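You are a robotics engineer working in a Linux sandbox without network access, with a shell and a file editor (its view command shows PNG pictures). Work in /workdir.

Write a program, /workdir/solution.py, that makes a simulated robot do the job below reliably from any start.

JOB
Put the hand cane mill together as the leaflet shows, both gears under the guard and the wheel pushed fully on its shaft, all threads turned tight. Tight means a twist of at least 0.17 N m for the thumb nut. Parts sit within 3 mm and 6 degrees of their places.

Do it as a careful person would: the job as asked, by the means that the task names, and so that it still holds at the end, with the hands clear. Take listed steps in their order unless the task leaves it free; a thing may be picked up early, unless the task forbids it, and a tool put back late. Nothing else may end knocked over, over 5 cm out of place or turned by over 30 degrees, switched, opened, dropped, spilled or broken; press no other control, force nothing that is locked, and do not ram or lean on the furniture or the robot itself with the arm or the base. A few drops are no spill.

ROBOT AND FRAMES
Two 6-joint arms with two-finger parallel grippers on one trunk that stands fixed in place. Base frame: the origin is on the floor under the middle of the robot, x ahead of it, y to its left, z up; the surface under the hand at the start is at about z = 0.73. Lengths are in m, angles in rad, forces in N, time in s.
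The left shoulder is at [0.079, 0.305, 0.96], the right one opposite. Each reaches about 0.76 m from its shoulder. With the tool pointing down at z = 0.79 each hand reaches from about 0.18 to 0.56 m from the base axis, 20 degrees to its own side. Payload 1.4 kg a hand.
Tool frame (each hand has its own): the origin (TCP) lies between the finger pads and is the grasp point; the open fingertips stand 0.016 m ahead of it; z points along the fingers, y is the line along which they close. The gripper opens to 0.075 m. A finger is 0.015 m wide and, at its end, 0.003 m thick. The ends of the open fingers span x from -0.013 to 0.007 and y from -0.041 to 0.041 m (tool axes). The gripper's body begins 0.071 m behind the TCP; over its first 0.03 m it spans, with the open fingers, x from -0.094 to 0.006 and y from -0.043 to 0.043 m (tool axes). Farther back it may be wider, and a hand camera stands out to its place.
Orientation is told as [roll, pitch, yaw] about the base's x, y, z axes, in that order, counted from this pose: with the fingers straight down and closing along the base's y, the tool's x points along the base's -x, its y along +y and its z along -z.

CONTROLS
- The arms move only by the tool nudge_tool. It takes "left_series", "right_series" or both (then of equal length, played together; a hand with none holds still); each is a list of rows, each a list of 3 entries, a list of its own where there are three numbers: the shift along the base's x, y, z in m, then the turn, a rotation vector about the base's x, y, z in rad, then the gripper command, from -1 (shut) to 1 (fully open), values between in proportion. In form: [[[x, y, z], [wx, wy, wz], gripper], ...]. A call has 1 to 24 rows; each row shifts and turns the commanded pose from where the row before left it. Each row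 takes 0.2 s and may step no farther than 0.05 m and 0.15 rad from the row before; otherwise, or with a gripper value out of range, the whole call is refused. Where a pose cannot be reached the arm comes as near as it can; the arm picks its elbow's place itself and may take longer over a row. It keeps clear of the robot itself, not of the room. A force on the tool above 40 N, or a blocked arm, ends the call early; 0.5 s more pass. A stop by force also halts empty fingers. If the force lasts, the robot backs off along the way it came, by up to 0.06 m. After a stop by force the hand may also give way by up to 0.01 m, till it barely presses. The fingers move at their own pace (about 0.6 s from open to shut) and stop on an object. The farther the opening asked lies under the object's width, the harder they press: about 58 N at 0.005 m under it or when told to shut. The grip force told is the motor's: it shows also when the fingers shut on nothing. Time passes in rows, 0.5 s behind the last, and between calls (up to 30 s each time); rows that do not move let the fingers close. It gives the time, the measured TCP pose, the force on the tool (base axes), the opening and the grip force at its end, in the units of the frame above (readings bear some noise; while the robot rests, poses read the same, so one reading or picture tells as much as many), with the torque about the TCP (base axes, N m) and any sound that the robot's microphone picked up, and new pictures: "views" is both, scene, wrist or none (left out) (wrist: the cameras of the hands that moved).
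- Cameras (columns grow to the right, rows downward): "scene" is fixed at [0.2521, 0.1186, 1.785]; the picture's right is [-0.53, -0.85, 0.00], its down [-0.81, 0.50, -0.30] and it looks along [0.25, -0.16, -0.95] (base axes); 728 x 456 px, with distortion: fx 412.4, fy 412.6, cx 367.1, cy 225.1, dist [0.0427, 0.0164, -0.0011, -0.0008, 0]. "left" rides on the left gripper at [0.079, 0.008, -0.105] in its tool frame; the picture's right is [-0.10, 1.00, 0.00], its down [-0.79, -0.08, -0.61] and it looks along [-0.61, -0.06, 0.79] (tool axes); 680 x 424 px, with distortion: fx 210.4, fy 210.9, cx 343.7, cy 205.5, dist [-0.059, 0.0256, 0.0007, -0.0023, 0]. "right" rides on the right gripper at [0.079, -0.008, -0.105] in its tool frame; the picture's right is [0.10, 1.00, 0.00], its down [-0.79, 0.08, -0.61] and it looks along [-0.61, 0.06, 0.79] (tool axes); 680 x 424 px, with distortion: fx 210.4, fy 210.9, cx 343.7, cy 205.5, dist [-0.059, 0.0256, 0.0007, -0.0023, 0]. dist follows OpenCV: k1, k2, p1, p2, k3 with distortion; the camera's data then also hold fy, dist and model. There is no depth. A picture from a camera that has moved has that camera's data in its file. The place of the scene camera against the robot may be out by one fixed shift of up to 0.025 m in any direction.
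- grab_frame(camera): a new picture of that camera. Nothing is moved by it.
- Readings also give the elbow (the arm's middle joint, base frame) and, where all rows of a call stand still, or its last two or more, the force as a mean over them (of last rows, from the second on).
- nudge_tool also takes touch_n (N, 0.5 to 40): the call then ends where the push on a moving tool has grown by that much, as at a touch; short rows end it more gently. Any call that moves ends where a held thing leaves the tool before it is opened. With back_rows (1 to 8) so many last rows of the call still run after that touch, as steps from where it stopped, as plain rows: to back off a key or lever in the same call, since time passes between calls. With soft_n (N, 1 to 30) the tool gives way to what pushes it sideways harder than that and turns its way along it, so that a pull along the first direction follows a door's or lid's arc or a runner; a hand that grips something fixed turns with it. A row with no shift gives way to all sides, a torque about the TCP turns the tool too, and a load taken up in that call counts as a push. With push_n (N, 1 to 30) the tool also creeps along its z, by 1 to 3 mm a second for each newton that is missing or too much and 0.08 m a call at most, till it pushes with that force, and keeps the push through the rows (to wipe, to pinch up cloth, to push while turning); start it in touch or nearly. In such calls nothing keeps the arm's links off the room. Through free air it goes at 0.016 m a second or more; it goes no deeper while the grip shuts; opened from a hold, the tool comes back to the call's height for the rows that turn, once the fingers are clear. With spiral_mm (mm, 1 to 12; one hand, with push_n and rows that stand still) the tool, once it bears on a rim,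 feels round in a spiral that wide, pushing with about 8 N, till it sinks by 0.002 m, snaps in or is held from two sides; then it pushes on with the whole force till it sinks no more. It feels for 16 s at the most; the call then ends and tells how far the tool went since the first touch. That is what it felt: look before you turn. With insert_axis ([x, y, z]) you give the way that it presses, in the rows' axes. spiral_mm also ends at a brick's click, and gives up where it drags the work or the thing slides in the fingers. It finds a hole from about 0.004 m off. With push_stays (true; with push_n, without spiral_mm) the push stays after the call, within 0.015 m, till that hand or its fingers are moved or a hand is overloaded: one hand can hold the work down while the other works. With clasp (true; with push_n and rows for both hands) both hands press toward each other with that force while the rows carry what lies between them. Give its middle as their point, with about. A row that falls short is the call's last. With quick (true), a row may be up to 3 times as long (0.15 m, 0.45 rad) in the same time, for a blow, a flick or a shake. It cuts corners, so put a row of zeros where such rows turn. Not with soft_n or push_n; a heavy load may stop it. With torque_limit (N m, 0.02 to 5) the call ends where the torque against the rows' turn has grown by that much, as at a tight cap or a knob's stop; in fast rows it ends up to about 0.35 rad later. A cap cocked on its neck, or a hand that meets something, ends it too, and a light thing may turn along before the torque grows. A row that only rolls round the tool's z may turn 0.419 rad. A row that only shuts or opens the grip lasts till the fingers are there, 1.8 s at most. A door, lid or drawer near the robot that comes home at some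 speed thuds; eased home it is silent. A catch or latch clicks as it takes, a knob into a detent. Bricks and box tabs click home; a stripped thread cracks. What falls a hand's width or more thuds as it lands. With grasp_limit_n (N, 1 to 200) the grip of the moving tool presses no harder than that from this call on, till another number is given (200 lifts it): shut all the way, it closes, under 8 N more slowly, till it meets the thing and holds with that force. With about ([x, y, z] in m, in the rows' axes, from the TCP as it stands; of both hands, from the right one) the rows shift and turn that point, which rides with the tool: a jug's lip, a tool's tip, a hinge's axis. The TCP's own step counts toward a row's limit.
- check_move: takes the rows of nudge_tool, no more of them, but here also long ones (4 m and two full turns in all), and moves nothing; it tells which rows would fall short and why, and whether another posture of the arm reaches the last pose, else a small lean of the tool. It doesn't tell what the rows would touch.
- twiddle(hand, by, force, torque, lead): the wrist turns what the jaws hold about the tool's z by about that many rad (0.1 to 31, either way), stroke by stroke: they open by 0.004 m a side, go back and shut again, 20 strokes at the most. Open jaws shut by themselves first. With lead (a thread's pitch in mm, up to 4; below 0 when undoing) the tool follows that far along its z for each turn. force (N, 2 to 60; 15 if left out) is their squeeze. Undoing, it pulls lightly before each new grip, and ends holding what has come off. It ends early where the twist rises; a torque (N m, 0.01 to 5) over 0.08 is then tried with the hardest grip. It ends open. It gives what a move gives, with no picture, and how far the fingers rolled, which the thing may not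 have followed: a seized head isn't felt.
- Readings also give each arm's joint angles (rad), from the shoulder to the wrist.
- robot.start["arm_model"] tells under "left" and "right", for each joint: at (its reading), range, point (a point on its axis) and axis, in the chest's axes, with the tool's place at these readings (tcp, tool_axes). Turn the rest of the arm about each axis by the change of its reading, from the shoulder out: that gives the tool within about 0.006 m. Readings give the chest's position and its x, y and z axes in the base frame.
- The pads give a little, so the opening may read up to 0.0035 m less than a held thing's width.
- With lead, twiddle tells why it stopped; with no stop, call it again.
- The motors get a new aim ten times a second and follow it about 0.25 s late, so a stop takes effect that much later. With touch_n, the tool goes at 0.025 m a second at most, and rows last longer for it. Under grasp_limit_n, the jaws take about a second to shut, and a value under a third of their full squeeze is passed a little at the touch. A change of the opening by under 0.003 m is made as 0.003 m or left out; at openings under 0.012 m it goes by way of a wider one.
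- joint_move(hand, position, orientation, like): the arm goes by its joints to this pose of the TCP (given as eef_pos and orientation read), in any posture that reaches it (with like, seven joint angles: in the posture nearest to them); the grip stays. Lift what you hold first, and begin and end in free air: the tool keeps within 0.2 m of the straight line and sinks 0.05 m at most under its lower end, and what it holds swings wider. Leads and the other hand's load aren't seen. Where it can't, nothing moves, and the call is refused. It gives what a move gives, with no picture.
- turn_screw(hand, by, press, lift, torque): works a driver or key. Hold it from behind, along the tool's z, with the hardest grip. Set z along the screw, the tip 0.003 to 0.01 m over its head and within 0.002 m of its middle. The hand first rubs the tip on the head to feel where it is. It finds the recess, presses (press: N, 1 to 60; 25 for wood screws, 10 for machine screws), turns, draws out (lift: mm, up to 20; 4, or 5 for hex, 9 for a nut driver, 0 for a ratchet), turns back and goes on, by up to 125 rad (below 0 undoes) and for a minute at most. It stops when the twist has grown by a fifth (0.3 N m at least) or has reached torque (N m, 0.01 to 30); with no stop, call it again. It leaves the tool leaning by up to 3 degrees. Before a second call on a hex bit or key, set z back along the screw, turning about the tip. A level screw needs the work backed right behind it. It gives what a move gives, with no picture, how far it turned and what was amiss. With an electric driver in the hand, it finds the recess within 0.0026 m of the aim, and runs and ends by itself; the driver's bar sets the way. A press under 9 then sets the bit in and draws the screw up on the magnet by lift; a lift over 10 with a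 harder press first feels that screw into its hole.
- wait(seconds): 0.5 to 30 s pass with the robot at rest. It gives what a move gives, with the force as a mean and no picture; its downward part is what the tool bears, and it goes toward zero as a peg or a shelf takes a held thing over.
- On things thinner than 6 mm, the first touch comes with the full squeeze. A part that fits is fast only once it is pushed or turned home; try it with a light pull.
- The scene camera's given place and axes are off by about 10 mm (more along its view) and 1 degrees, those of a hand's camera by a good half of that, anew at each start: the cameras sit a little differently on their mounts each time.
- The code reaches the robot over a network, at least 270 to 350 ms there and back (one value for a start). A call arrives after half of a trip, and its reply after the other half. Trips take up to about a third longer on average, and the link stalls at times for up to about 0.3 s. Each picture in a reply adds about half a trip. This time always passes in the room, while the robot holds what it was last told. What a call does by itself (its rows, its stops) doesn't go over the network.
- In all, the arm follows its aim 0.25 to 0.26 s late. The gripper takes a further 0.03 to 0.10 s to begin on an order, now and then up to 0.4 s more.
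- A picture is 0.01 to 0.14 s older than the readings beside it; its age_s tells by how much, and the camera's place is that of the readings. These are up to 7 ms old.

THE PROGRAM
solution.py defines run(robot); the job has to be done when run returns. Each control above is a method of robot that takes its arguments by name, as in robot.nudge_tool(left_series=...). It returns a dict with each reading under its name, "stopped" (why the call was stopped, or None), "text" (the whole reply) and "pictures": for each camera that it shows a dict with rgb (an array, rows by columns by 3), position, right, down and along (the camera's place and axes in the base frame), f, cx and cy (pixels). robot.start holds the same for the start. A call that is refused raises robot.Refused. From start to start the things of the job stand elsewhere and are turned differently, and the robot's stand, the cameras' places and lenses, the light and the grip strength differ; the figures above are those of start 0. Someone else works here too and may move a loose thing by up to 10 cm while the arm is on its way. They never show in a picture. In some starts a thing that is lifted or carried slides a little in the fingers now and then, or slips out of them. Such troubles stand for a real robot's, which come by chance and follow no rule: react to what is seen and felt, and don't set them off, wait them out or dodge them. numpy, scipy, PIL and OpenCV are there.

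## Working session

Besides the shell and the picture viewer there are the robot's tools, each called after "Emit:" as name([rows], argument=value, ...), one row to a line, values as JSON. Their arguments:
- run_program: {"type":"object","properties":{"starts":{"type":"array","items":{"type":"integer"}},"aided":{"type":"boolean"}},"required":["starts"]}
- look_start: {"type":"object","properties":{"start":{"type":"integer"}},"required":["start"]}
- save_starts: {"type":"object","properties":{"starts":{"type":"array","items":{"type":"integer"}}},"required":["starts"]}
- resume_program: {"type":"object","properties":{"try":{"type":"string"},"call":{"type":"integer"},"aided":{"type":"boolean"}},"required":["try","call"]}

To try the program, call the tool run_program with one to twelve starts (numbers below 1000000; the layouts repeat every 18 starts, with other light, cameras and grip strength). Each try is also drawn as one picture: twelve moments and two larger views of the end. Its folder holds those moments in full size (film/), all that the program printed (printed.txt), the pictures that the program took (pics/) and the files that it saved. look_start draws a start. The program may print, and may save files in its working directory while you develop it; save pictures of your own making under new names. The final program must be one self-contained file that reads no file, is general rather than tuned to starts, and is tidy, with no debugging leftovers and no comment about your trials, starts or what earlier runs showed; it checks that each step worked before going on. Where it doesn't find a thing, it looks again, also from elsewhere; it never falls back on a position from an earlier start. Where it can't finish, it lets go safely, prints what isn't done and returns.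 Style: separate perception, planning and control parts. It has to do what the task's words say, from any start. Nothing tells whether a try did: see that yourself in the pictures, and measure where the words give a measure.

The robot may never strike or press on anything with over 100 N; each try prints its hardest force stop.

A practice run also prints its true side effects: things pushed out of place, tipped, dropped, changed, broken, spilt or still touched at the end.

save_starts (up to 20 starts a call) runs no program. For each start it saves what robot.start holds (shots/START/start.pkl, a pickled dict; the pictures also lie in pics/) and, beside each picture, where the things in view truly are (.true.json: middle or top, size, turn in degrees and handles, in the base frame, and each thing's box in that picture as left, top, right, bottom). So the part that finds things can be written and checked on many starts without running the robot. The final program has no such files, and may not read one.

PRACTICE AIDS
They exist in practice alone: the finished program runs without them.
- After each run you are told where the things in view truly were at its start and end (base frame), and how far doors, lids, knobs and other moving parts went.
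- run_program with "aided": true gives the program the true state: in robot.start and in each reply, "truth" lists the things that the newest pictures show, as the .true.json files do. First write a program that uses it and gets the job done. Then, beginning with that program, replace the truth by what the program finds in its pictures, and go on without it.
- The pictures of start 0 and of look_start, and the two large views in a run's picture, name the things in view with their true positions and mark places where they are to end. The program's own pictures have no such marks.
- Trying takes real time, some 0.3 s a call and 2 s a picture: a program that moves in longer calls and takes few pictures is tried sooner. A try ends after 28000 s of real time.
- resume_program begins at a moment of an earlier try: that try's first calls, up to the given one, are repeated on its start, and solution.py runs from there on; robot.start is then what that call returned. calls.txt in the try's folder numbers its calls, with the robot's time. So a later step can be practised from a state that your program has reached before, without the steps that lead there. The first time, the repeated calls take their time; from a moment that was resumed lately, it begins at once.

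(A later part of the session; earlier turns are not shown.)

```bash
cd /workdir; cat dev/rev.py; cat dev/show.sh; cat dev/wrap.py
```

```text
"""Review helpers: rebuild the worker's state at a logged look."""
exec(open('/workdir/dev/load.py').read())
_w=open('/workdir/dev/wrap.py').read()
exec(_w[_w.index('def state(w)'):_w.index('def checkpoint')])
from PIL import Image
class Fake:
    def __init__(s,start): s.start=start
class Rev:
    def __init__(s,run):
        s.dir=sorted(glob.glob(f'/workdir/runs/{run}*'))[0];s.L=pickle.load(open(s.dir+'/log.pkl','rb'));s.w=Job(Fake(s.L['start']));s.W=s.w.world
        s.looks=[r for r in s.L['rows'] if r['kind']=='look'];s.moves=[r for r in s.L['rows'] if r['kind']!='look']
        s.files={}
        if run[:3]<'020':
            for r in s.looks: r['state']['old']=1
        for f in glob.glob(s.dir+'/pics/*.json'):
            if 'true' not in f: s.files[tuple(np.round(json.load(open(f))['position'],4))+(round(json.load(open(f)).get('age_s',0),3),)]=f[:-4]+'png'
    def at(s,call,name=None):
        r=s.row=[r for r in s.looks if r['call']<=call and name in (None,r['name'])][-1];restore(s.w,r['state']);m=r['meta']
        f=s.files[tuple(np.round(m['position'],4))+(round(m.get('age_s',0),3),)];s.file=f
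        s.pic=Picture(dict(m,rgb=np.array(Image.open(f).convert('RGB'))));s.name=r['name']
        return s.W.view(r['name'],s.pic)
    def show(s,call,body=None,size=(170,120),z=4,only=True,raw=False):
        v=s.at(call)
        if body is None: return draw(v,1.5)
        b=s.W.bodies[body] if isinstance(body,int) else body
        u=v.picture.project(apply(inv(v.camera)@b.pose,b.kind.shape.middle) if isinstance(b,Body) else apply(inv(v.camera),b));u=np.array([679,423])-u if v.picture.width==680 else u
        x0=int(np.clip(u[0]-size[0]/2,0,v.picture.width-size[0]));y0=int(np.clip(u[1]-size[1]/2,0,v.picture.height-size[1]))
        return draw(v._replace(solids=[]) if raw else v,z,(x0,y0,x0+size[0],y0+size[1]))
    def rel(s,call):
        """Parts near the frame: estimate and truth of the middle in the frame's axes."""
        s.at(call);T=s.row['truth'];F=s.W.frame;f=[t for t in T if t['name']=='cane mill frame'][0];TF=flat_pose(*f['centre'][:2],TABLE,f['yaw']*DEG)
        for i,b in enumerate(s.W.bodies[3:],3):
            e=apply(inv(F.pose)@b.pose,b.kind.shape.middle)
            c=[t for t in T if KINDS.get(t['name']) is b.kind]
            if c and norm(e[:2])<.15:
                t=min(c,key=lambda t:norm(t['centre']-apply(b.pose,b.kind.shape.middle)));L=inv(F.pose)@b.pose
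                print(s.row['call'],b.kind.name,i,'est',e*1e3,'z',L[:3,2],'yaw %.1f'%(heading(L)/DEG),'| true',apply(inv(TF),t['centre'])*1e3,'yaw',t['yaw']-f['yaw'],'tilt',t['tilt'])
#!/bin/bash
# show.sh RUN [tail n] : condensed log
f=$(ls -d /workdir/runs/$1*|head -1)/log.txt
sed -E 's/(lef|rig)[0-9]:[0-9\/]+ //g; s/ +/ /g; s/\[ /[/g' $f | grep -Ev "${3:- > | look |close_on|withdraw| bring |let_go| offset | fetch | deliver | finish }" | cut -c1-${W:-170} | tail -${2:-60}
import pickle,time,os,sys,traceback
np.set_printoptions(precision=1,suppress=True,linewidth=200)
U6=np.r_[[1e3]*3,[1/DEG]*3]
class Log:
    rows=[];text=None;calls=0;truth=None;worker=None;t0=time.time();depth=0
def say(*a): print(Log.calls,' '*Log.depth,*a,file=Log.text,flush=True)
class Spy:
    def __init__(s,robot,start=None): s.r=robot;s.start=start or robot.start;s.Refused=robot.Refused
    def __getattr__(s,n):
        def f(**k):
            Log.calls+=1;r=getattr(s.r,n)(**k)
            if r.get('truth'): Log.truth=r['truth'];Log.carry=bool(Log.worker) and Log.worker.arms[0].tool.load>1;moved(r['truth'])
            if n!='grab_frame':
                Log.rows.append(dict(call=Log.calls,kind=n,args=k,reply={a:b for a,b in r.items() if a!='pictures' and (a!='text' or r['stopped'] or n!='nudge_tool')}))
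                snd=[l for l in r['text'].split('\n') if 'sound' in l.lower() or 'heard' in l.lower()]
                snd+=[l for l in r['text'].split('\n') if 'out of reach' in l]
                if r['stopped'] or snd or n!='nudge_tool': say('!!',n,r['stopped'],snd,r.get('fingers rolled',''))
            else: Log.pic=r['pictures']
            return r
        return f
def state(w):
    W=w.world;N=W.estimate.nodes;ix=lambda n:None if n is None else N.index(n)
    plain=lambda o,skip:{k:v for k,v in vars(o).items() if k not in skip}
    return dict(P=W.estimate.covariance.copy(),fl=dict(W.finger_looks),
      nodes=[dict(plain(n,('estimate','chain','parent','kind','seat','rows')),**({} if isinstance(n,Tool) else dict(parent=ix(n.parent))),**(dict(seat=None if n.seat is None else [s is n.seat for s in LEAFLET].index(True)) if isinstance(n,Body) else {})) for n in N],
      arms=[dict(aim=a.aim,goal=a.goal,trim=a.trim,grip=a.grip,held_width=a.held_width,dropped=a.dropped) for a in w.arms])
def restore(w,s):
    W=w.world;N=W.estimate.nodes;W.finger_looks=dict(s['fl'])
    if 'P' in s: W.estimate.covariance=s['P'].copy()
    for n,d in zip(N,s['nodes']):
        d=dict(d)
        if 'parent' in d: d['parent']=None if d['parent'] is None else N[d['parent']]
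        if d.get('seat') is not None: d['seat']=LEAFLET[d['seat']]
        vars(n).update(d)
        if isinstance(n,Tool) and not s.get('old'): n.chain.adjust(n.errors[0])
    for a,d in zip(w.arms,s['arms']): vars(a).update(d)
def truth_rel(w):
    T=Log.truth or [];f=[t for t in T if t['name']=='cane mill frame']
    if not f: return ''
    f=f[0];TF=flat_pose(*f['centre'][:2],TABLE,f['yaw']*DEG)
    return ' '.join(f"{t['name'].split()[-2][:3]}{(apply(inv(TF),t['centre'])*1e3).round().astype(int)}t{t['tilt']}{'y%d'%(t['yaw']-f['yaw']) if 'nut' in t['name'] else ''}" for t in T if t is not f and norm(apply(inv(TF),t['centre'])[:2])<.125)+f" F{f['centre'][:2]}{f['yaw']}"
def checkpoint(w,tag):
    say('TRUTH',truth_rel(w))
    pickle.dump(dict(state=state(w),calls=Log.calls,start=Log.start),open(f'ck_{tag}.pkl','wb'));say('CHECKPOINT',tag,'call',Log.calls,'t',int(time.time()-Log.t0),'cpu',int(time.process_time()))
def nm(a):
    if isinstance(a,Body): return a.kind.name.replace(' ','_')+str(Log.worker.world.bodies.index(a))
    if isinstance(a,Arm): return a.side
    if isinstance(a,Leg): return f'{a.arm.side} w{a.width*1e3:.0f} g{a.grasp[:3,3]*1e3} z{(a.grasp[:3,2]*100).round().astype(int)} '+('slanted' if a.slanted else 'seat' if a.goal.rest is not None else f'to {a.goal.way[-1][:3,3]*1e3}')
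    if isinstance(a,Seat): return a.kind.name
    if isinstance(a,Fit): return f'fit {a.score:.2f}/{a.count}'
    if isinstance(a,np.ndarray): return str(a*1e3) if a.size<7 else ''
    return f'{a:.4g}' if isinstance(a,float) else str(a) if isinstance(a,(str,int)) else ''
def trace(cls,name,after=None,quiet=False):
    f=getattr(cls,name)
    def g(self,*a,**k):
        if not quiet: say(name,*[nm(x) for x in a])
        Log.depth+=1
        try: r=f(self,*a,**k)
        except Trouble as e: say('TROUBLE',name,e);raise
        finally: Log.depth-=1
        if after: after(self,r,*a,**k)
        return r
    setattr(cls,name,g)
def after_look(w,fits,name,shifts=None,data=None):
    s=state(w);del s['P']
    Log.rows.append(dict(call=Log.calls if data is None else 0,kind='look',name=name,state=s,truth=Log.truth,meta={k:v for k,v in (data or Log.pic[name]).items() if k!='rgb'}))
    B=w.world.bodies
    say('look',name,' '.join(f"{'*' if shifts and b in shifts else ''}{b.kind.name[:3]}{B.index(b)}:{f.score*100:.0f}/{f.count}{'L' if b.lost else ''}{'U' if b.held and b.unsure else ''}" for b,f in fits.items() if f.count>=20 or shifts and b in shifts))
_play=play
def play(aims,**k):
    try: _play(aims,**k)
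    finally:
        r=next(iter(aims)).reply
        for a,rows in aims.items(): say(' >',a.side[0],len(rows),'p',a.tool.pose[:3,3]*1e3,'lag',a.lag()*1e3,rotvec(a.chain.tool(a.goal)[:3,:3]@a.chain.tool(a.tool.q)[:3,:3].T)/DEG,'F',np.array(r[a.side+'_ft_force']),'w %.1f'%(a.tool.opening*1e3),'tz %.2f'%r[a.side+'_torque'][2])
if not getattr(Worker,'traced',0):
    Worker.traced=1
    trace(Looker,'look',after_look,True)
    trace(World,'search',lambda w,r,b,*a:say(' ->',*[nm(f)+str(apply(f.pose,b.kind.shape.middle)*1e3) for f in r[:3]]))
    trace(World,'adopt')
    _tri=World.triangulate
    def tri(w,b,shots):
        L=b.local;_tri(w,b,shots);say('triangulate',step_between(L,b.local)*U6)
    World.triangulate=tri
    trace(Router,'first_leg',lambda s,r:say('route',''.join('LR'[h[0]] for h in s.hops),'%.1f'%s.cost),True)
    trace(Job,'examine',lambda s,r,*a:say('OFF',r.shift*1e3,'%.1f'%(r.turn/DEG)))
    for cls in (Looker,Worker,Job):
        for n,f in list(vars(cls).items()):
            if callable(f) and n not in('look','use','goals','spots','choose','watch','__init__','spot','examine','_hunches','find_strays','undone') and not isinstance(f,staticmethod): trace(cls,n,lambda s,r,*a,**k:r is not None and not isinstance(r,(tuple,dict,list,np.ndarray)) and not callable(r) and say(' =',nm(r) or r))
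def moved(T):
    """Logs things that jump while no hand holds them."""
    W=Log.worker.world if Log.worker else None
    held=[middle_of(b) for b in W.parts if b.held] if W else []
    for t in T:
        c=np.array(t['centre']);old=Log.seen.setdefault(t['name'],[])
        d=[norm(c-o) for o in old];many={'half bearing':4,'double bearing':2,'thumb nut':2}.get(t['name'],1)
        if not d or (min(d)>.004 and len(old)<many): old.append(c);continue
        k=int(np.argmin(d))
        if d[k]>.004 and not any(norm(c-h)<.04 for h in held) and not Log.carry: say('MOVED',t['name'],old[k]*1e3,c*1e3,'tilt',t['tilt'])
        if many==1 or d[k]<=.004: old[k]=c
        else: old.append(c)
Log.seen={};Log.carry=False
def begin(robot,cls,resume=None):
    Log.text=open('log.txt','w');Log.truth=robot.start.get('truth')
    ck=resume and pickle.load(open(resume,'rb'))
    Log.start=ck['start'] if ck else robot.start
    w=Log.worker=cls(Spy(robot,Log.start))
    if ck: restore(w,ck['state']);Log.calls=ck['calls']
    return w
def end():
    pickle.dump(dict(rows=Log.rows,start={k:v for k,v in Log.start.items()}),open('log.pkl','wb'));say('END t',int(time.time()-Log.t0),'cpu',int(time.process_time()))
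```

```bash
cd /workdir; cat src/f_world.py
```

```text
# ======================================================================================
# Perception: searching the pictures for things
# ======================================================================================
COLOURS = (BLUE, BRASS, RED, YELLOW)


def some_of(rows, count):
    return rows[np.linspace(0, len(rows) - 1, min(count, len(rows))).astype(int)]


def paint_marks(members, count):
    """About count points (x, y, z, paint) inside the coloured solids of a group, as many for each member."""
    marks = [np.c_[apply(T, shape.marks[:, :3]), shape.marks[:, 3]][np.isin(shape.marks[:, 3], COLOURS)]
             for shape, T in members]
    return np.vstack([some_of(m, count // max(sum(len(m) > 0 for m in marks), 1)) for m in marks])


class Clues:
    """The paints and edges in a view that the known things do not account for."""

    def __init__(self, view, skip, middle):
        self.picture, self.to_camera = picture, to_camera = view.picture, inv(view.camera)
        self.scale = picture.focal[0] / norm(apply(to_camera, middle))
        free = np.ones((picture.height, picture.width), np.float32)
        for shape, T in in_camera(view, skip):
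            for corners in shape.corners[1 if shape.paints[0] == WHITE and len(shape.corners) > 1 else 0:]:
                points = apply(T, corners)
                if points[:, 2].min() > 0.005:
                    cv2.fillConvexPoly(free, cv2.convexHull(picture.project(points).round().astype(np.int32)), 0)
        self.free = free = cv2.erode(free, np.ones((3, 3)))
        blur = max(2 * MM * self.scale, 0.5)
        grain = cv2.GaussianBlur(picture.grain * free[..., None], (0, 0), blur) * np.hypot(1, blur)
        self.grain = grain / np.maximum(norm(grain), 1)[..., None]
        self.paints = {paint: cv2.GaussianBlur(picture.paints[paint] * free, (0, 0), blur) for paint in COLOURS}

    def _at(self, image, points):
        pixels = self.picture.project(points)
        return np.concatenate([self.picture.sample(image, pixels[i:i + 30000]) for i in range(0, len(pixels), 30000)])

    def interest(self, kind, points):
        """How much of the kind's paint, or else how many edges, there are around each point."""
        image = self.paints[kind.paint] if kind.paint in COLOURS else norm(self.grain) ** 2
        image = cv2.GaussianBlur(image, (0, 0), 0.35 * kind.shape.radius * self.scale)
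        return self._at(image, apply(self.to_camera, points)[:, None])[:, 0]

    def paint_score(self, marks, poses):
        poses = (self.to_camera @ poses).astype(np.float32)
        return sum(self._at(self.paints[paint], apply(poses, marks[marks[:, 3] == paint, :3].astype(np.float32))).sum(1)
                   for paint in set(marks[:, 3])) / max(len(marks), 1)

    def edge_score(self, shape, poses, count):
        poses, edges = (self.to_camera @ poses).astype(np.float32), shape.edges
        index = np.r_[some_of(np.flatnonzero(~edges.smooth), count),
                      some_of(np.flatnonzero(edges.smooth), int(count * edges.smooth.sum() / (~edges.smooth).sum()))]
        points, along, normals = (v[index].astype(np.float32) for v in edges[:3])
        eye = inv(poses)[:, :3, 3].astype(np.float32)
        front = [eye @ n.T > (n * points).sum(1) for n in (normals[:, 0], normals[:, 1])]
        weight = np.where(front[0] != front[1], 1, 0.5 * (front[0] & ~edges.smooth[index]))
        ends = [apply(poses, points + k * along) for k in (0, 1e-3)]
        u, v = np.moveaxis(ends[1][..., :2] / ends[1][..., 2:] - ends[0][..., :2] / ends[0][..., 2:], -1, 0)
        grain = self._at(self.grain, ends[0])
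        agree = (grain[..., 0] * (v * v - u * u) - grain[..., 1] * 2 * u * v) / (u * u + v * v + 1e-12)
        return (weight * agree).sum(1) / weight.sum(1)


def resting_turns(kind, beds, step):
    """The poses, about its middle, in which a thing can rest, leaving out those that look alike."""
    found = []
    for bed in beds:
        alike = (abs((bed @ kind.twins)[:, 2, :3] - bed[2, :3]).max(1) < 0.01).sum()
        found += [flat_pose(0, 0, 0, yaw) @ bed for yaw in np.arange(0, 2 * np.pi / alike - 1e-3, step)]
    return np.array(found)


def apart(kind, A, B):
    """The largest distance between like points of a thing in the poses A (an array) and B."""
    corners = kind.shape.middle + np.vstack([np.diag(kind.shape.high - kind.shape.low), np.zeros(3)]) / 2
    return norm(apply(A[:, None] @ kind.twins, corners) - apply(B, corners)).max(-1).min(-1)


def find(kind, views, places, skip, beds, contents=(), most_places=1200, tries=10):
    """The fits, best first, of a thing with its contents that rests at one of the places (points on a support)."""
    clues = [Clues(view, skip, places.mean(0)) for view in views]
    if len(places) > most_places:
        lifted = places + Z * min(kind.shape.high - kind.shape.low) / 2
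        places = places[np.argsort(-sum(clue.interest(kind, lifted) for clue in clues))[:most_places]]
    members = [(kind.shape, SAME)] + [(k.shape, T) for k, T in contents]
    poses = resting_turns(kind, beds, min(15 * DEG, 0.011 / kind.shape.radius))
    poses = shifted(poses[None], places[:, None]).reshape(-1, 4, 4)
    for mark_count, edge_count, keep in ((14, 0 if len(paint_marks(members, 14)) else 16, 30000), (28, 30, 2500),
                                         (60, 150, 400)):
        sample = paint_marks(members, mark_count)
        score = np.concatenate([sum(clue.paint_score(sample, batch)
                                    + (clue.edge_score(kind.shape, batch, edge_count) if edge_count else 0)
                                    for clue in clues) for batch in np.array_split(poses, len(poses) // 4000 + 1)])
        poses = poses[np.argsort(-score)[:keep]]
    fits = []
    while len(poses) and len(fits) < tries:
        T = poses[0]
        poses = poses[apart(kind, poses, T) > max(0.3 * kind.shape.radius, 0.008)]
        turn = min(6, 0.3 / kind.shape.radius)
        doubt = scatter((3, 3, 7), (turn / 2, turn / 2, turn), T[:3, :3])
        fits.append(fit(views, members, T, doubt, skip))
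    return sorted((f for f in fits if f.count), key=lambda f: -merit(f))


def crease_contrast(view, shaft):
    """How clear an edge the view shows along the roller's hexagon end, for each of 30 turns of its six creases."""
    picture, angles = view.picture, np.arange(180) * 2 * DEG
    outward, T = np.c_[0 * angles, np.cos(angles), np.sin(angles)], inv(view.camera) @ shaft.pose
    points = apply(T, (7 * outward[:, None] + np.arange(72, 91, 2)[:, None] * X) * MM)
    hidden = first_hits(in_camera(view, [shaft]), unit(points).reshape(-1, 3))[0].reshape(180, -1) < norm(points)
    facing = ramp(-(outward @ T[:3, :3].T * unit(points[:, 0])).sum(1), 0.6, 0.8)
    pixels = picture.project(points)
    along = unit(pixels[:, -1] - pixels[:, 0])[:, :, None, None]
    slope = picture.sample(picture.slope_y, pixels) * along[:, 0] - picture.sample(picture.slope_x, pixels) * along[:, 1]
    contrast = facing * norm((slope * (picture.shows(points) & ~hidden)[..., None]).mean(1))
    return contrast.reshape(6, 30).sum(0) / (facing.reshape(6, 30).sum(0) + 0.2)


def evidence(found):
    return (found.score - 0.25) * found.count


def merit(found):
    return (found.score - 0.25) * found.count ** 0.5


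# ======================================================================================
# Perception: what is known of the room
# ======================================================================================
SIDES = ('left', 'right')
CREDIBLE = 0.44
Shot = namedtuple('Shot', 'name picture camera')


def credible(found):
    return found.score > CREDIBLE and found.count >= 20


def nudges(body):
    """The ways in which a thing may have been pushed along what it stands on."""
    return [scatter((s, s, 0.3), (0.3, 0.3, a), body.pose[:3, :3]) for s, a in ((2.5, 4), (7, 12))]


def slips(body):
    """The ways in which a held thing may have slid between the fingers."""
    return [scatter((s, 0.1 * s, s), (0.3 * a, a, 0.3 * a), body.local[:3, :3]) for s, a in ((1.5, 2.5), (5, 9))]


def middle_of(body):
    return apply(body.pose, body.kind.shape.middle)


def read_pose(reply, side):
    roll, pitch, yaw = reply[side + '_orientation']
    return pose(reply[side + '_eef_pos'], turns(Z, yaw) @ turns(Y, pitch) @ turns(X, roll) @ TOOL_DOWN)


def given_pose(data):
    return pose(data['position'], orthonormal(np.c_[data['right'], data['down'], data['along']]))


def ground(xs, ys, spacing):
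    return np.array(list(itertools.product(np.arange(*xs, spacing), np.arange(*ys, spacing), [TABLE])))


class World:
    """The arms, the cameras and the things of the job, kept up to date from readings and pictures."""

    def __init__(self, start):
        self.estimate = estimate = Estimate()
        chest = pose(start['chest position'], orthonormal(np.transpose(start['chest axes'])))
        self.tools = {side: Tool(estimate, Chain(start['arm_model'][side], chest)) for side in SIDES}
        self.follow(start)
        given = {name: given_pose(data) for name, data in start['pictures'].items()}
        self.cameras = {side: Node(estimate, self.tools[side], inv(read_pose(start, side)) @ given[side],
                                   scatter((3.5, 3.5, 5.5), 0.35)) for side in SIDES}
        self.cameras['scene'] = Node(estimate, None, given['scene'], scatter((14, 14, 20), 0.9))
        self.frame = Body(estimate, FRAME)
        self.trays = [Body(estimate, kind) for kind in KIT]
        self.kit = {tray: [(Body(estimate, kind), T) for kind, T in KIT[tray.kind]] for tray in self.trays}
        self.parts = [body for tray in self.trays for body, _ in self.kit[tray]]
        self.bodies = [self.frame] + self.trays + self.parts
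        self.shaft = next(body for body in self.parts if body.kind is LONG)
        self.finger_looks = dict.fromkeys(SIDES, 0)

    def follow(self, reply):
        for side, tool in self.tools.items():
            coarse = tool.chain.posture(reply[side + '_joint angles'])
            fine = tool.chain.solve(shifted(read_pose(reply, side), tool.chain.shift))
            tool.follow(fine if abs(fine - coarse).max() < 0.03 else coarse, reply[side + '_grip_width'])

    def known(self):
        return [body for body in self.bodies if not body.lost]

    def back_edge(self):
        """How far ahead the trays end."""
        return max((apply(tray.pose, tray.kind.shape.vertices)[:, 0].max() for tray in self.trays if not tray.lost), default=0.7)

    def view(self, name, picture):
        solids = [(body, body.kind.shape, body.pose) for body in self.known()]
        solids += [(tool, shape, T) for tool in self.tools.values() for shape, T in tool.solids()
                   if shape is not CAMERA_STALK or tool is not self.cameras[name].parent]
        return View(picture, self.cameras[name].pose, solids)

    def _correct(self, camera, node, found, floor):
        pull = found.pull + found.information @ step_between(node.pose, found.pose)
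        self.estimate.correct(camera, node, found.information, pull, floor)

    def take_in(self, name, body, found, slack=0.0):
        """Corrects the estimate by a fit. Blur changes how large and how tilted a thing looks, so those count for less."""
        camera, shape = self.cameras[name], body.kind.shape
        ray = apply(inv(body.pose), camera.pose[:3, 3]) - shape.middle
        smallness, at_middle = norm(ray) / shape.radius, carried(pose(-shape.middle))
        blur = smallness * Z * norm(ray) * (1.0 if name == 'scene' else 1.4), smallness * (X + Y) * 0.011 / shape.radius
        floor = at_middle @ scatter(*blur, aligning(unit(ray), Z)) @ at_middle.T
        self._correct(camera, body, found, floor + scatter(0.12 + 0.8 * norm(ray) + 2 * slack, 0.08 + 0.5 * slack))

    def find_layout(self, name, picture):
        """Looks for whichever of the frame and the trays are not known yet."""
        reaches = [((0.25, 0.75), (-0.5, 0.5), 0.005), ((0.38, 0.72), (0, 0.7), 0.008), ((0.38, 0.72), (-0.7, 0), 0.008)]
        for body, region in zip([self.frame] + self.trays, reaches):
            if body.lost:
                view, kind, contents = self.view(name, picture), body.kind, KIT.get(body.kind, ())
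                fits = find(kind, [view], ground(*region), (), kind.every_bed, contents, 5000 if contents else 900, 4)
                if fits and fits[0].score > CREDIBLE:
                    T = fits[0].pose
                    body.reset(None, flat_pose(*T[:2, 3], TABLE, heading(T)), scatter((40, 40, 0.3), (0.05, 0.05, 5)))
                    self.take_in(name, body, fits[0], 1.0)
                    body.lost = False
                    for part, local in self.kit.get(body, ()):
                        part.reset(body, local, scatter((1.2, 1.2, 0.3), (0.4, 0.4, 1.5), local[:3, :3]))
                        part.lost = part.kind is CHUTE

    def _fit_fingers(self, name, picture):
        """Finds how the camera sits on its hand from the outline of the fingers."""
        tool, camera = self.tools[name], self.cameras[name]
        found = fit([self.view(name, picture)], hand_solids(SAME, tool.opening, FINGER_BLADES)[:2], tool.pose,
                    self.estimate.doubt(camera, tool) + scatter(0.5, 0.1), [tool], rim_only=True)
        if found.score > 0.42:
            self._correct(camera, tool, found, scatter(1.2, 0.4))
            self.finger_looks[name] += 1

    def _blur(self, name, picture, body):
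        """How many pixels the body may lie from where it is expected."""
        T = inv(self.cameras[name].pose) @ body.pose
        middle = carried(pose(body.kind.shape.middle))[:3]
        doubt = middle @ self.estimate.doubt(self.cameras[name], body) @ middle.T
        return np.sqrt(np.trace(doubt) / 2) * picture.focal[0] / norm(apply(T, body.kind.shape.middle))

    def _orient(self, name, picture, bodies):
        """Finds roughly where the camera is from the paints and then the edges of the bodies, as one rigid group."""
        anchor, view = bodies[0], self.view(name, picture)
        members = [(body.kind.shape, inv(anchor.pose) @ body.pose) for body in bodies]
        doubt = self.estimate.doubt(self.cameras[name], anchor)
        draws = 1.3 * RANDOM.standard_normal((12000, 6))
        steps = draws @ square_root(doubt).T
        poses = anchor.pose @ pose(steps[:, :3], Rotation.from_rotvec(steps[:, 3:]).as_matrix())
        score = Clues(view, self.bodies, anchor.pose[:3, 3]).paint_score(paint_marks(members, 120), poses)
        for k in np.argsort(0.002 * (draws ** 2).sum(1) - score)[[0, 3, 10]]:
            found = fit([view], members, poses[k], 0.15 * doubt + scatter(2, 0.3), bodies)
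            if found.score > CREDIBLE:
                return self.take_in(name, anchor, found, 0.7)

    @staticmethod
    def _best_fit(views, body, doubt, shifts):
        """A fit of the body where it is expected or, if that fits clearly better, moved by one of the shifts."""
        found, moved = fit(views, [(body.kind.shape, SAME)], body.pose, doubt, [body]), None
        for shift in shifts:
            other = fit(views, [(body.kind.shape, SAME)], body.pose, doubt + shift, [body])
            if (credible(other) and other.score > found.score + 0.03
                    and evidence(other) > evidence(found) + 0.1 * abs(evidence(found)) + min(7, 0.2 * other.count)):
                found, moved = other, shift
        return found, moved

    def measure(self, name, picture, body, shifts=()):
        """Fits one body, and takes the fit in if the picture bears it out.

        shifts lists covariances of ways in which it may have moved.
        """
        doubt = self.estimate.doubt(self.cameras[name], body) * 1.5 + scatter(0.3, 0.15)
        found, moved = self._best_fit([self.view(name, picture)], body, doubt, shifts)
        if credible(found):
            if moved is not None:
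                body.loosen(moved)
                body.unsure = True
            self.take_in(name, body, found)
        return found

    def triangulate(self, body, shots):
        """Settles how a thing sits in the hand from shots that both hands' cameras took of it as it is now."""
        views = [self.view(shot.name, shot.picture) for shot in shots]
        found = self._best_fit(views, body, scatter(1, 1.5), slips(body))[0]
        if credible(found):
            body.reset(body.parent, inv(body.parent.pose) @ found.pose, scatter(0.8, 1.0))
            for shot in shots:
                self.measure(shot.name, shot.picture, body)

    def look(self, name, picture, shifts=None):
        """Brings the estimate in line with a picture, and gives the fits of the bodies that it shows.

        shifts maps bodies that may have moved to the ways in which they may have.
        """
        camera, shifts = self.cameras[name], shifts or {}
        if name in SIDES and self.finger_looks[name] < 2 and camera.parent.opening > 0.07:
            self._fit_fingers(name, picture)

        def size(body):
            points = apply(inv(camera.pose) @ body.pose, body.kind.shape.marks[:, :3])
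            return picture.shows(points).mean() * body.kind.shape.radius / norm(points).mean()

        shown = sorted((body for body in self.known() if size(body) > 0.02), key=size, reverse=True)
        at_rest = [body for body in shown if not body.held]
        if len(at_rest) > 2 and min(self._blur(name, picture, body) for body in at_rest) > 4:
            self._orient(name, picture, at_rest[:12])
        shown.sort(key=lambda body: body in shifts and body is not self.frame)
        shifts = {self.frame: nudges(self.frame)[:1], **shifts}
        return {body: self.measure(name, picture, body, shifts.get(body, ()))
                for body in shown if self._blur(name, picture, body) < 9}

    def places(self, middle, radius, spacing=0.005):
        """Points near the middle on which a thing can rest: on the table, in the trays and on the frame's base."""
        points = ground(middle[0] + np.array([-radius, radius]), middle[1] + np.array([-radius, radius]), spacing)
        points = points[(norm(points[:, :2] - middle[:2]) < radius) & (points[:, 0] > NEAR_EDGE)
                        & (points[:, 0] < self.back_edge() + 0.04)]
        for body, height in [(tray, TRAY_FLOOR) for tray in self.trays] + [(self.frame, FRAME_BASE)]:
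            over = (abs(apply(inv(body.pose), points)[:, :2]) < body.kind.shape.high[:2]).all(1)
            points[over & (not body.lost), 2] = TABLE + height
        return points

    def search(self, body, shot, middle, radius):
        """Fits, best first, of a lost body near the middle: at rest, where it was last, or in a seat for its kind."""
        views = [self.view(shot.name, shot.picture)._replace(camera=shot.camera)]
        kind, places = body.kind, self.places(middle, radius)
        fits = find(kind, views, places, [body], kind.every_bed) if len(places) else []
        fits += [fit(views, [(kind.shape, SAME)], T, scatter(3, 4), [body])
                 for T in [body.pose] + [self.frame.pose @ seat.pose for seat in LEAFLET if seat.kind is kind]
                 if norm((apply(T, kind.shape.middle) - middle)[:2]) < radius]
        return sorted((f for f in fits if f.count >= 20 and self._has_room(body, f.pose)), key=merit, reverse=True)

    def identify(self, shot, point, suspect):
        """Finds which lost part a close shot shows at a point, the suspect or one of another kind; gives it, or None."""
        rivals = [body for body in self.parts if body.lost and not body.held and body.kind is not suspect.kind]
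        claims = [(found, body) for body in [suspect] + rivals for found in self.search(body, shot, point, 0.025)[:1]
                  if found.score > CREDIBLE + (0.11 if body.kind.paint in COLOURS else 0.14) and found.count >= 40]
        if not claims:
            return None
        found, body = max(claims, key=lambda claim: evidence(claim[0]))
        self.adopt(body, found)
        return body

    def _has_room(self, body, T):
        points = apply(T, body.kind.shape.marks[:, :3])
        return all((other.kind.shape.distance(apply(inv(other.pose), points)) < -3 * MM).mean() < 0.2
                   for other in self.known() if other is not body)

    def adopt(self, body, found):
        """Takes a fit as the pose of a body that was lost."""
        body.reset(None, found.pose, np.linalg.inv(found.information + np.linalg.inv(scatter(3, 4))) + scatter(2, 1.5))
        body.lost, body.seat = False, None
        if (abs(apply(inv(self.frame.pose) @ body.pose, body.kind.shape.middle)[:2]) < (0.125, 0.085)).all():
            body.move_to(self.frame)

    def constrain(self, a, b, T, covariance):
        """Takes in that node b is at T in node a, give or take the covariance."""
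        information = np.linalg.inv(covariance)
        pull = information @ step_between(self.estimate.relation(a, b)[0], T)
        self.estimate.correct(a, b, information, pull, np.zeros((6, 6)))

    def grasp(self, body, tool, grasp):
        """Closing fingers draw a thing to their middle and square it to their faces."""
        body.move_to(tool)
        body.seat, body.unsure = None, False
        body.loosen(scatter((0.3, 2.0, 0.3), (2.5, 0.6, 2.5), body.local[:3, :3]))
        self.constrain(body, tool, grasp, scatter((50, 0.5, 50), (0.8, 50, 0.8)))
        tool.load = min(body.kind.mass, 1.0)

    def release(self, body, parent=None):
        body.parent.load = 0.0
        body.move_to(parent)

    def load_of(self, tool):
        return next((body for body in self.parts if body.parent is tool), None)
```

```bash
cd /workdir; cat src/i_skills.py
```

```text
# ======================================================================================
# Control: looking
# ======================================================================================
class Looker:
    """Moves the hands' cameras about to learn where things are."""

    def __init__(self, robot):
        self.robot, self.world = robot, World(robot.start)
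        self.arms = [Arm(robot, self.world, side) for side in SIDES]
        self.shot, self.album = None, []

    def use(self, arm):
        """Gets the other arm out of the way, unless it holds something. If need be, this one makes room first."""
        for other in self.arms:
            if other is not arm and not other.load:
                try:
                    other.park()
                except Trouble:
                    for each in sorted(self.arms, key=lambda each: each is other):
                        if not each.load:
                            each.park()

    def look(self, name, shifts=None, data=None):
        """Takes in a picture, and marks as lost the loose things that it should show but does not."""
        data = data or self.robot.grab_frame(camera=name)['pictures'][name]
        world, picture = self.world, Picture(data)
        if name == 'scene':
            world.find_layout(name, picture)
        fits = world.look(name, picture, shifts)
        self.shot = Shot(name, picture, world.cameras[name].pose)
        self.album = self.album[-5:] + [(name, data, self.shot.camera)]
        if sum(map(credible, fits.values())) >= 2:
            for body, found in fits.items():
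                if body.parent is not world.frame and not body.held and body not in world.trays:
                    body.lost = found.count >= (120 if body is world.frame else 30) and found.score < 0.25
        return fits

    def inspect(self, point, standoff, used=(), shifts=None, arms=None):
        """Looks at a point with a free hand's camera, from a direction unlike those used; gives the fits and the direction."""
        free = [arm for arm in self.arms if not arm.load]
        space = free_space(self.world, free[0].tool if len(free) == 1 else None)
        for arm, T in itertools.islice(viewpoints(arms or free, space, point, standoff, used), 4):
            try:
                self.use(arm)
                if arm.grip < 0.9 and free_space(self.world).hand_gap(arm.tool.pose[None], FULL_OPENING)[0] > 5 * MM:
                    arm.open(FULL_OPENING)
                arm.travel(T)
            except Trouble:
                continue
            if arm.grip < 0.9:
                arm.open(FULL_OPENING)
            return self.look(arm.side, shifts), unit(point - apply(T, EYE))
        raise Trouble('no camera gets a view of the place')

    def survey(self):
        """Finds the frame, the trays and the parts, and with that how the arms and the cameras are off."""
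        world = self.world
        for name in ('scene',) + SIDES:
            self.look(name, data=self.robot.start['pictures'][name])
        if any(body.lost for body in [world.frame] + world.trays):
            self.use(None)
            self.look('scene')
        if any(body.lost for body in world.trays):
            raise Trouble('the trays are not in sight')
        for arm, tray in zip(self.arms[::-1], world.trays[::-1]):
            between = (tray.pose[:3, 3] + world.frame.pose[:3, 3]) / 2
            for point, standoff in ((tray.pose[:3, 3], 0.26), (tray.pose[:3, 3], 0.17), (between, 0.24)):
                self.inspect(point, standoff, arms=[arm])
        self._turn_frame_right()

    def _turn_frame_right(self):
        """The frame's two sides look much alike; keeps the way round that the last pictures bear out better."""
        world, frame = self.world, self.world.frame
        poses, scores = (frame.pose, frame.pose @ pose(R=HALF_TURNS['z'])), np.zeros(2)
        for name, data, camera in self.album:
            view = world.view(name, Picture(data))._replace(camera=camera)
            fits = [fit([view], [(FRAME.shape, SAME)], T, scatter(2, 0.5), [frame]) for T in poses]
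            scores += [found.score * found.count ** 0.5 for found in fits]
        if scores[1] > scores[0]:
            frame.reset(None, poses[1], scatter((2, 2, 0.3), (0.05, 0.05, 0.7)))

    def locate_frame(self):
        frame, used = self.world.frame, []
        self.use(None)
        self.look('scene')
        for standoff in (0.26, 0.2, 0.2):
            if frame.lost:
                raise Trouble('the frame is not to be found')
            used.append(self.inspect(middle_of(frame), standoff, used)[1])
        self.album = self.album[-4:]
        self._turn_frame_right()

    def _hunches(self, body):
        """Yields places where a lost part may be: by the last pictures, by the fixed camera, and then anywhere."""
        world, last = self.world, np.r_[middle_of(body)[:2], TABLE + 0.02]
        if self.shot.name in SIDES:
            fits = world.search(body, self.shot, last, 0.33)
            yield from (apply(found.pose, body.kind.shape.middle) for found in fits[:2] if credible(found))
        yield last
        self.use(None)
        self.look('scene')
        shot = self.shot
        for radius in (0.16, 0.8):
            yield from (apply(found.pose, body.kind.shape.middle) for found in world.search(body, shot, last, radius)[:3])
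        yield from sorted(ground((0.27, 0.75), (-0.52, 0.6), 0.15) + 0.02 * Z, key=lambda point: norm(point - last))

    def locate(self, body):
        """Finds a lost part, and confirms it from close by."""
        world, kind, seen = self.world, body.kind, []
        for point in self._hunches(body):
            if any(norm(point - other) < 0.04 for other in seen):
                continue
            seen.append(point)
            try:
                ray = self.inspect(point, min(0.06 + 1.6 * kind.shape.radius, 0.19))[1]
                for found in filter(credible, world.search(body, self.shot, point, 0.12)[:1]):
                    world.adopt(body, found)
                    self.inspect(middle_of(body), 0.06 + 0.6 * kind.shape.radius, [ray])
                    body.lost = True
                    if world.identify(self.shot, middle_of(body), body) is body:
                        return
            except Trouble:
                body.lost = True
        raise Trouble(f'the {kind.name} is not to be found')

    def read_shaft(self):
        """Finds how the long roller's hexagon end is turned."""
        world, shaft, used, contrast = self.world, self.world.shaft, [], 0
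        for _ in range(3):
            used.append(self.inspect(apply(shaft.pose, 85 * MM * X), 0.07, used)[1])
            contrast = contrast + crease_contrast(world.view(self.shot.name, self.shot.picture), shaft)
            if len(used) > 1 and contrast.max() > 4 * np.median(contrast):
                break
        spin = pose(R=turns(X, wrap(contrast.argmax() * 2 * DEG, 60 * DEG)))
        shaft.reset(world.frame, shaft.local @ spin, scatter(0.3, (1, 0.1, 0.1)))

    def spot(self, arm, body):
        """Looks at a body that the hand is about to take, and makes sure that it still is where it was."""
        before = body.pose
        found = self.look(arm.side, {body: nudges(body)}).get(body, NO_FIT)
        if found.count >= 30 and not credible(found):
            body.lost = True
        if body.lost or apart(body.kind, before[None], body.pose)[0] > 8 * MM:
            raise Trouble(f'the {body.kind.name} is not where it was')

    def watch(self, arm):
        """Looks at the thing in the hand, which may have slid or slipped out."""
        body = arm.load
        if arm.emptied:
            raise Trouble(f'the {body.kind.name} has slipped out')
        if body.lost:
            return
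        body.loosen(scatter(0.08, 0.1))
        found = self.look(arm.side, {body: slips(body)}).get(body, NO_FIT)
        if found.count >= 20 and not credible(found):
            wider = [scatter((s, 3, s), (6, a, 6), body.local[:3, :3]) for s in (6, 12) for a in (15, 35)]
            found = self.world.measure(arm.side, self.shot.picture, body, wider)
        if found.count >= 20 and found.score < 0.3:
            body.lost = True
            raise Trouble(f'the {body.kind.name} is not in the hand as it was')


# ======================================================================================
# Control: picking, placing, pushing and turning
# ======================================================================================
class Worker(Looker):
    """The hands' skills. Each checks its result and raises Trouble if it has not worked."""

    def close_on(self, body, leg):
        """Brings the hand to a grasp, looking as it comes nearer, and closes the fingers."""
        arm = leg.arm
        openings = [min(ajar(leg.width) + more * MM, FULL_OPENING) for more in (14, 7, 0)]
        opening, out = way_out(arm.chain, free_space(self.world, arm.tool), body.pose @ leg.grasp, openings)
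        arm.open(opening)
        arm.travel(shifted(body.pose @ leg.grasp, out))
        self.spot(arm, body)
        arm.settle(shifted(body.pose @ leg.grasp, out), unit(out), 2 * MM)
        outside = arm.tool.pose
        try:
            for share in (0.45, 0.0):
                arm.glide([shifted(body.pose @ leg.grasp, share * out + 2 * MM * unit(out))])
                if norm(arm.lag()) > 5.5 * MM:
                    raise Trouble(f'the fingers met something on their way to the {body.kind.name}')
                arm.learn(0.5)
                self.spot(arm, body)
            arm.settle(body.pose @ leg.grasp, unit(out), 0.9 * MM, PAD, tries=3)
            arm.open(0)
            if arm.tool.opening < 0.8 * MM or abs(arm.tool.opening + PAD_GIVE - leg.width) > 3.2 * MM and not leg.slanted:
                arm.open(opening)
                raise Trouble(f'the fingers did not close well on the {body.kind.name}')
        except Trouble:
            arm.glide([outside])
            raise

    def withdraw(self, arm, back=Z):
        """Opens the fingers and draws the hand out into the free air."""
        T = arm.tool.pose
        openings = [min(ajar(arm.tool.opening) + more * MM, FULL_OPENING) for more in (7, 0)]
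        opening, out = way_out(arm.chain, free_space(self.world, arm.tool), T, openings, back)
        arm.open(opening)
        if arm.miss(T) > 2 * MM:
            arm.learn(1.0)
            arm.glide([T])
        arm.glide([shifted(T, out)])

    def carry_frame(self, legs):
        """Carries the frame, which is too heavy for one hand, along the legs' way."""
        frame, holding = self.world.frame, []
        self.use(None)
        try:
            for leg in legs:
                self.close_on(frame, leg)
                holding.append(leg.arm)
            grasps = [inv(frame.pose) @ arm.tool.pose for arm in self.arms]
            try:
                self._lift_along(grasps, legs[0].goal.way @ inv(legs[0].goal.way[0]) @ frame.pose)
            finally:
                self._lower(grasps)
        finally:
            for arm in holding:
                arm.tool.load, arm.trim, arm.grip = 0.0, np.zeros(6), grip_for(ajar(arm.tool.opening))
            if holding:
                play({arm: [arm.aim] for arm in holding})
            for arm in holding[::-1]:
                self.withdraw(arm)
                self.look(arm.side, {frame: nudges(frame)})

    def _lift_along(self, grasps, way):
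        for arm in self.arms:
            arm.tool.load = FRAME.mass / 2
        for stretch in [way[:1]] * 3 + np.array_split(way[1:], 3):
            glide_together(self.arms, grasps, shifted(stretch, 0.012 * Z))
            for arm in self.arms:
                arm.learn(0.5)

    def _lower(self, grasps):
        def standing():
            T = blend(*[arm.tool.pose @ inv(grasp) for arm, grasp in zip(self.arms, grasps)], 0.5)
            return flat_pose(*T[:2, 3], TABLE, heading(T))

        self.world.frame.reset(None, standing(), scatter((4, 4, 0.3), (0.05, 0.05, 2)))
        way = self.world.frame.pose[None]
        glide_together(self.arms, grasps, way, 0.004)
        for arm in self.arms:
            arm.tool.load, arm.trim = 0.0, np.zeros(6)
        glide_together(self.arms, grasps, way, 0.004)

    def pick(self, body, leg, lift):
        """Takes hold of a part and brings it out along lift, a way that ends where it lies."""
        arm, shifts, support = leg.arm, (lift[::-1] - lift[-1])[1:, :3, 3], body.parent
        self.use(arm)
        self.close_on(body, leg)
        self.world.grasp(body, arm.tool, leg.grasp)
        body.lost, arm.dropped, arm.held_width = leg.slanted, False, arm.tool.opening
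        T = arm.tool.pose
        arm.glide([shifted(T, shifts[0])], pace=0.005)
        if norm(arm.lag()) > 11 * MM:
            self.let_go(arm, support)
            raise Trouble(f'the {body.kind.name} is stuck')
        arm.learn(0.7)
        arm.glide(shifted(T, shifts[1:]))
        self.watch(arm)

    def let_go(self, arm, parent=None, back=Z):
        self.world.release(arm.load, parent)
        arm.relax()
        self.withdraw(arm, back)

    def get_free(self):
        """Lifts each hand that has run into something, and looks at what is there. A load that is caught is let go."""
        for arm in self.arms:
            if arm.blocked:
                arm.blocked = False
                if not arm.back_out(Z, 0.035) and arm.load:
                    arm.load.lost = True
                    self.let_go(arm)
                self.look(arm.side, {self.world.frame: nudges(self.world.frame)})

    def set_down(self, arm, way):
        """Stands the held thing on the table. If it is not known how it sits in the hand, feels for the table from higher up."""
        body = arm.load
        height = (body.kind.shape.radius if body.lost else 0) + 6 * MM
        arm.travel(shifted(way[0], (height - 6 * MM) * Z) @ inv(body.local))
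        self.watch(arm)
        corners = apply(way[-1] @ inv(body.local), hand_points(arm.tool.opening, False))
        if corners[:, 2].min() < TABLE and not body.lost:
            raise Trouble(f'the {body.kind.name} has slid in the fingers')
        start = shifted(way[-1], height * Z) @ inv(body.local)
        try:
            arm.glide([start])
            arm.settle(start, Z, 1.2 * MM)
            arm.advance(start, -Z, 2 * height + 2 * MM, 3.5 * MM, 2.2 * MM)
        finally:
            body.lost |= arm.blocked
        self.let_go(arm)
        body.loosen(scatter(1.5, 2))
        if not credible(self.look(arm.side, {body: [scatter(3, 4)] + nudges(body)}).get(body, NO_FIT)):
            body.lost = True

    def insert(self, arm, seat, goal):
        """Puts the held part into its seat, or as near to it as the fingers fit, and lets go."""
        body, frame, lead = arm.load, self.world.frame, np.array(seat.lead) * MM

        def tool_at(offset):
            return frame.pose @ shifted(goal.rest, offset) @ inv(body.local)

        arm.travel(tool_at(lead[0]))
        self.watch(arm)
        if frame.lost:
            raise Trouble('the frame is not where it was')
        arm.settle(tool_at(lead[0]), Z, 1.2 * MM)
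        trail, back = [arm.tool.pose], frame.pose[:3, :3] @ unit(lead[-1]) if seat.depth else Z
        try:
            for corner, onward in zip(lead, lead[1:]):
                self._thread(arm, tool_at, corner, onward)
                trail.append(arm.tool.pose)
            if seat.depth:
                self._enter(arm, seat, goal, tool_at)
            else:
                arm.settle(tool_at(lead[-1]), Z, 1.0 * MM, tries=2)
                arm.glide([tool_at(goal.release)], pace=0.008)
            self.look(arm.side, {body: slips(body)})
        except Trouble:
            if arm.back_out(back, (trail[-1] - arm.tool.pose)[:3, 3] @ back):
                arm.glide(trail[::-1])
                raise
        self.let_go(arm, frame, back)
        drop = (goal.rest - body.local)[2, 3] * goal.release.any()
        body.reset(frame, shifted(body.local, drop * Z), scatter(0.6, 1))
        frame.loosen(scatter((0.3, 0.3, 0), (0, 0, 0.1)))

    def _thread(self, arm, tool_at, corner, onward):
        """Brings the held part from one corner of its way in to the next, trying beside the line if it catches."""
        ahead, length = self.world.frame.pose[:3, :3] @ unit(onward - corner), norm(onward - corner)
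        for aside in np.array([0, 1.5, -1.5])[:, None] * MM * unit(np.cross(onward - corner, Z)):
            arm.settle(tool_at(corner + aside), -ahead, 0.8 * MM, tries=3)
            self.watch(arm)
            if arm.advance(tool_at(corner + aside), ahead, length, 10 * MM, 6 * MM) > length - 7 * MM:
                return
            arm.glide([tool_at(corner)], pace=0.008)
        raise Trouble(f'the {arm.load.kind.name} catches on its way in')

    def _enter(self, arm, seat, goal, tool_at):
        """Gets the held part into the mouth of its seat and down it, trying beside the aim where it stands on the rim.

        After some misses, a jam or a slip, the other hand's camera helps from the side.
        """
        body, frame, out = arm.load, self.world.frame, unit(np.array(seat.lead[-1], float))
        back, across = frame.pose[:3, :3] @ out, aligning(Z, out)[:, :2]
        heights = body.kind.shape.vertices @ (out @ goal.rest[:3, :3])
        nose = body.kind.shape.vertices[heights < heights.min() + 0.1 * MM].mean(0)
        grid = np.array(list(itertools.product(np.arange(-3.4, 3.5, 0.2), repeat=2))) * MM
        hover, used, jams = (seat.depth + 2.5) * MM * out, [], 0
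        for attempt in range(15):
            body.unsure |= attempt in (2, 7)
            if body.unsure or attempt == 0:
                chance = np.exp(-0.5 * (norm(grid) / ((0.8 + attempt / 15) * MM)) ** 2)
            aside = across @ grid[chance.argmax()]
            for _ in range(4 if attempt % 3 == 0 or body.unsure else 2):
                arm.settle(tool_at(hover + aside), back, 0.5 * MM, apply(body.local, nose))
                self.watch(arm)
                if body.unsure:
                    self._glance(body, (nose + body.kind.shape.middle) / 2, used)
                if arm.miss(tool_at(hover + aside), apply(body.local, nose)) < 0.7 * MM:
                    break
            start = tool_at(hover + aside)
            if arm.advance(start, -back, 9 * MM, 4.5 * MM, 3.5 * MM) < 6 * MM:
                tried = (apply(inv(frame.pose) @ body.pose, nose) - apply(goal.rest, nose)) @ across
                chance *= 1 - 0.9 * np.exp(-0.5 * (norm(grid - tried) / (0.55 * MM)) ** 2)
            elif self._slide_home(arm, shifted(start, -9 * MM * back), back, (seat.depth - seat.proud - 6.5) * MM, goal.release):
                return
            else:
                body.unsure, jams = True, jams + 1
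                if not arm.back_out(back, (start - arm.tool.pose)[:3, 3] @ back):
                    return
            arm.glide([shifted(start, 2 * MM * back)], pace=0.005)
            if jams > 2:
                break
        raise Trouble(f'the {body.kind.name} does not go into its seat')

    def _glance(self, body, point, used):
        """Adds a look with the free hand's camera, from a new side, to the holding hand's last look at its part."""
        own, point = self.shot, apply(body.pose, point)
        try:
            used.append(self.inspect(point, 0.09, used[-2:] + [unit(point - own.camera[:3, 3])])[1])
            self.world.triangulate(body, [own, self.shot])
        except Trouble as trouble:
            print(f'No look from the side: {trouble}.')
        body.unsure = False
        self.use(None)

    @staticmethod
    def _slide_home(arm, start, back, depth, release):
        """Goes down a seat to where the part is let go, or else till it touches. Tells whether it got there."""
        distance, gone = depth - norm(release), 0.0
        if distance > 4 * MM:
            gone = arm.advance(start, -back, distance - 2 * MM, 7 * MM, 4 * MM)
        if gone > distance - 9 * MM:
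            rest = max(distance - gone, 0) + (0.1 if release.any() else 7) * MM
            gone += arm.advance(shifted(start, -gone * back), -back, rest, 3.5 * MM, 2.5 * MM)
        return gone > distance - 4 * MM

    def push(self, body, distance, point, direction, across, openings):
        """Pushes a part in the frame along with the fingertips, watching it go. All is told in the frame's axes.

        Where no hand has room for the whole way, it pushes only some of it.
        """
        world, frame, R = self.world, self.world.frame, self.world.frame.pose[:3, :3]
        for way in (distance, distance / 2, distance / 4):
            target, run_up = shifted(body.local, way * direction), way + 6 * MM
            arm, T, opening = pushing_pose(
                self.arms, free_space(world, skip=[body]), body.kind.shape, frame.pose @ target,
                apply(frame.pose, point + way * direction), R @ direction, R @ across, openings, run_up)
            if arm:
                break
        else:
            raise Trouble(f'no hand can push the {body.kind.name}')
        self.use(arm)
        arm.open(opening)
        start = shifted(inv(frame.pose) @ T, -run_up * direction)
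        out = way_out(arm.chain, free_space(world, arm.tool), frame.pose @ start, [opening])[1]
        arm.travel(shifted(frame.pose @ start, out))
        arm.settle(shifted(frame.pose @ start, out), unit(out), 2 * MM)
        for share in (0.4, 0.0):
            self.look(arm.side)
            arm.glide([shifted(frame.pose @ start, share * out)])
        arm.settle(frame.pose @ start, unit(out), 0.7 * MM)
        if arm.pressing:
            arm.blocked = True
            raise Trouble(f'the hand meets something beside the {body.kind.name}')
        start, gone = arm.tool.pose, 5 * MM
        for _ in range(14):
            left = (apply(target, body.kind.shape.middle) - apply(body.local, body.kind.shape.middle)) @ direction
            if left < 0.5 * MM or arm.lag() @ R @ direction > 6 * MM:
                break
            step = min(0.6 * left + 0.4 * MM, 10 * MM)
            gone += step
            arm.glide([shifted(start, gone * R @ direction)], pace=0.005)
            body.reset(frame, shifted(body.local, step * direction), scatter(1.5, 1.5))
            self.look(arm.side, {body: [scatter(4, 4)]})
        arm.trim = np.zeros(6)
        T = shifted(arm.tool.pose, -5 * MM * R @ direction)
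        arm.glide([T, shifted(T, way_out(arm.chain, free_space(world, arm.tool), T, [opening])[1])])

    def tighten(self, body, seat):
        """Screws a nut that stands on its stud down, stroke by stroke. Tells whether the thread has taken it.

        At first the fingers hold it so lightly that they slip before the thread is harmed. The last turns go by feel.
        """
        frame = self.world.frame
        arm, R = twisting_pose(self.arms, apply(frame.pose @ body.local, KNOB))

        def height():
            return (body.local - seat.pose)[2, 3]

        def rolled(angles):
            sunk = (STROKE[0] - np.array(angles))[:, None] / (2 * np.pi) * THREAD_PITCH * Z
            return pose(apply(frame.pose @ seat.pose, KNOB + height() * Z) + PAD - sunk, turns(Z, np.array(angles)) @ R)

        self.use(arm)
        arm.open(0.04)
        arm.travel(hovering(arm.chain, rolled(STROKE)[0]))
        arm.settle(hovering(arm.chain, rolled(STROKE)[0]), Z, 2.5 * MM)
        tight = False
        for _ in range(22):
            if not credible(self.look(arm.side, {body: [scatter((0.1, 0.1, 2), 0.1)]}).get(body, NO_FIT)):
                body.lost = True
                break
            arm.glide(rolled(STROKE[:1]))
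            arm.settle(rolled(STROKE)[0], Z, 1.2 * MM, tries=2)
            try:
                if height() < 3 * MM:
                    tight = self._twist_by_feel(arm, rolled)
                else:
                    arm.open(0, squeeze=14)
                    arm.glide(rolled(STROKE), pace=0.02)
            finally:
                arm.open(0.04)
            if tight:
                break
            arm.glide(rolled(STROKE[::-1]), pace=0.02)
            body.reset(frame, shifted(seat.pose, max(height() - THREAD_PITCH / 2, 0) * Z), scatter((0.1, 0.1, 0.8), 0.1))
        arm.glide([hovering(arm.chain, arm.tool.pose)])
        if not tight and (body.lost or height() < 3.5 * MM):
            raise Trouble('the thumb nut has not turned tight')
        return tight

    @staticmethod
    def _twist_by_feel(arm, rolled):
        """Makes a stroke with the full grip, in steps that shorten as the twist grows. Tells whether it has grown enough."""
        arm.open(0)
        angle, twists = STROKE[0], [0.0, 0.0]
        while angle > STROKE[-1] and sorted(twists)[-2] < NUT_TORQUE:
            loose = len(twists) > 3 and max(twists[-2:]) < NUT_TORQUE / 2
            angle = max(angle - (0.3 if loose else 0.1), STROKE[-1])
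            arm.glide(rolled([angle]), pace=0.02)
            twists.append(arm.reply[arm.side + '_torque'][2])
        arm.relax()
        return sorted(twists)[-2] >= NUT_TORQUE
```

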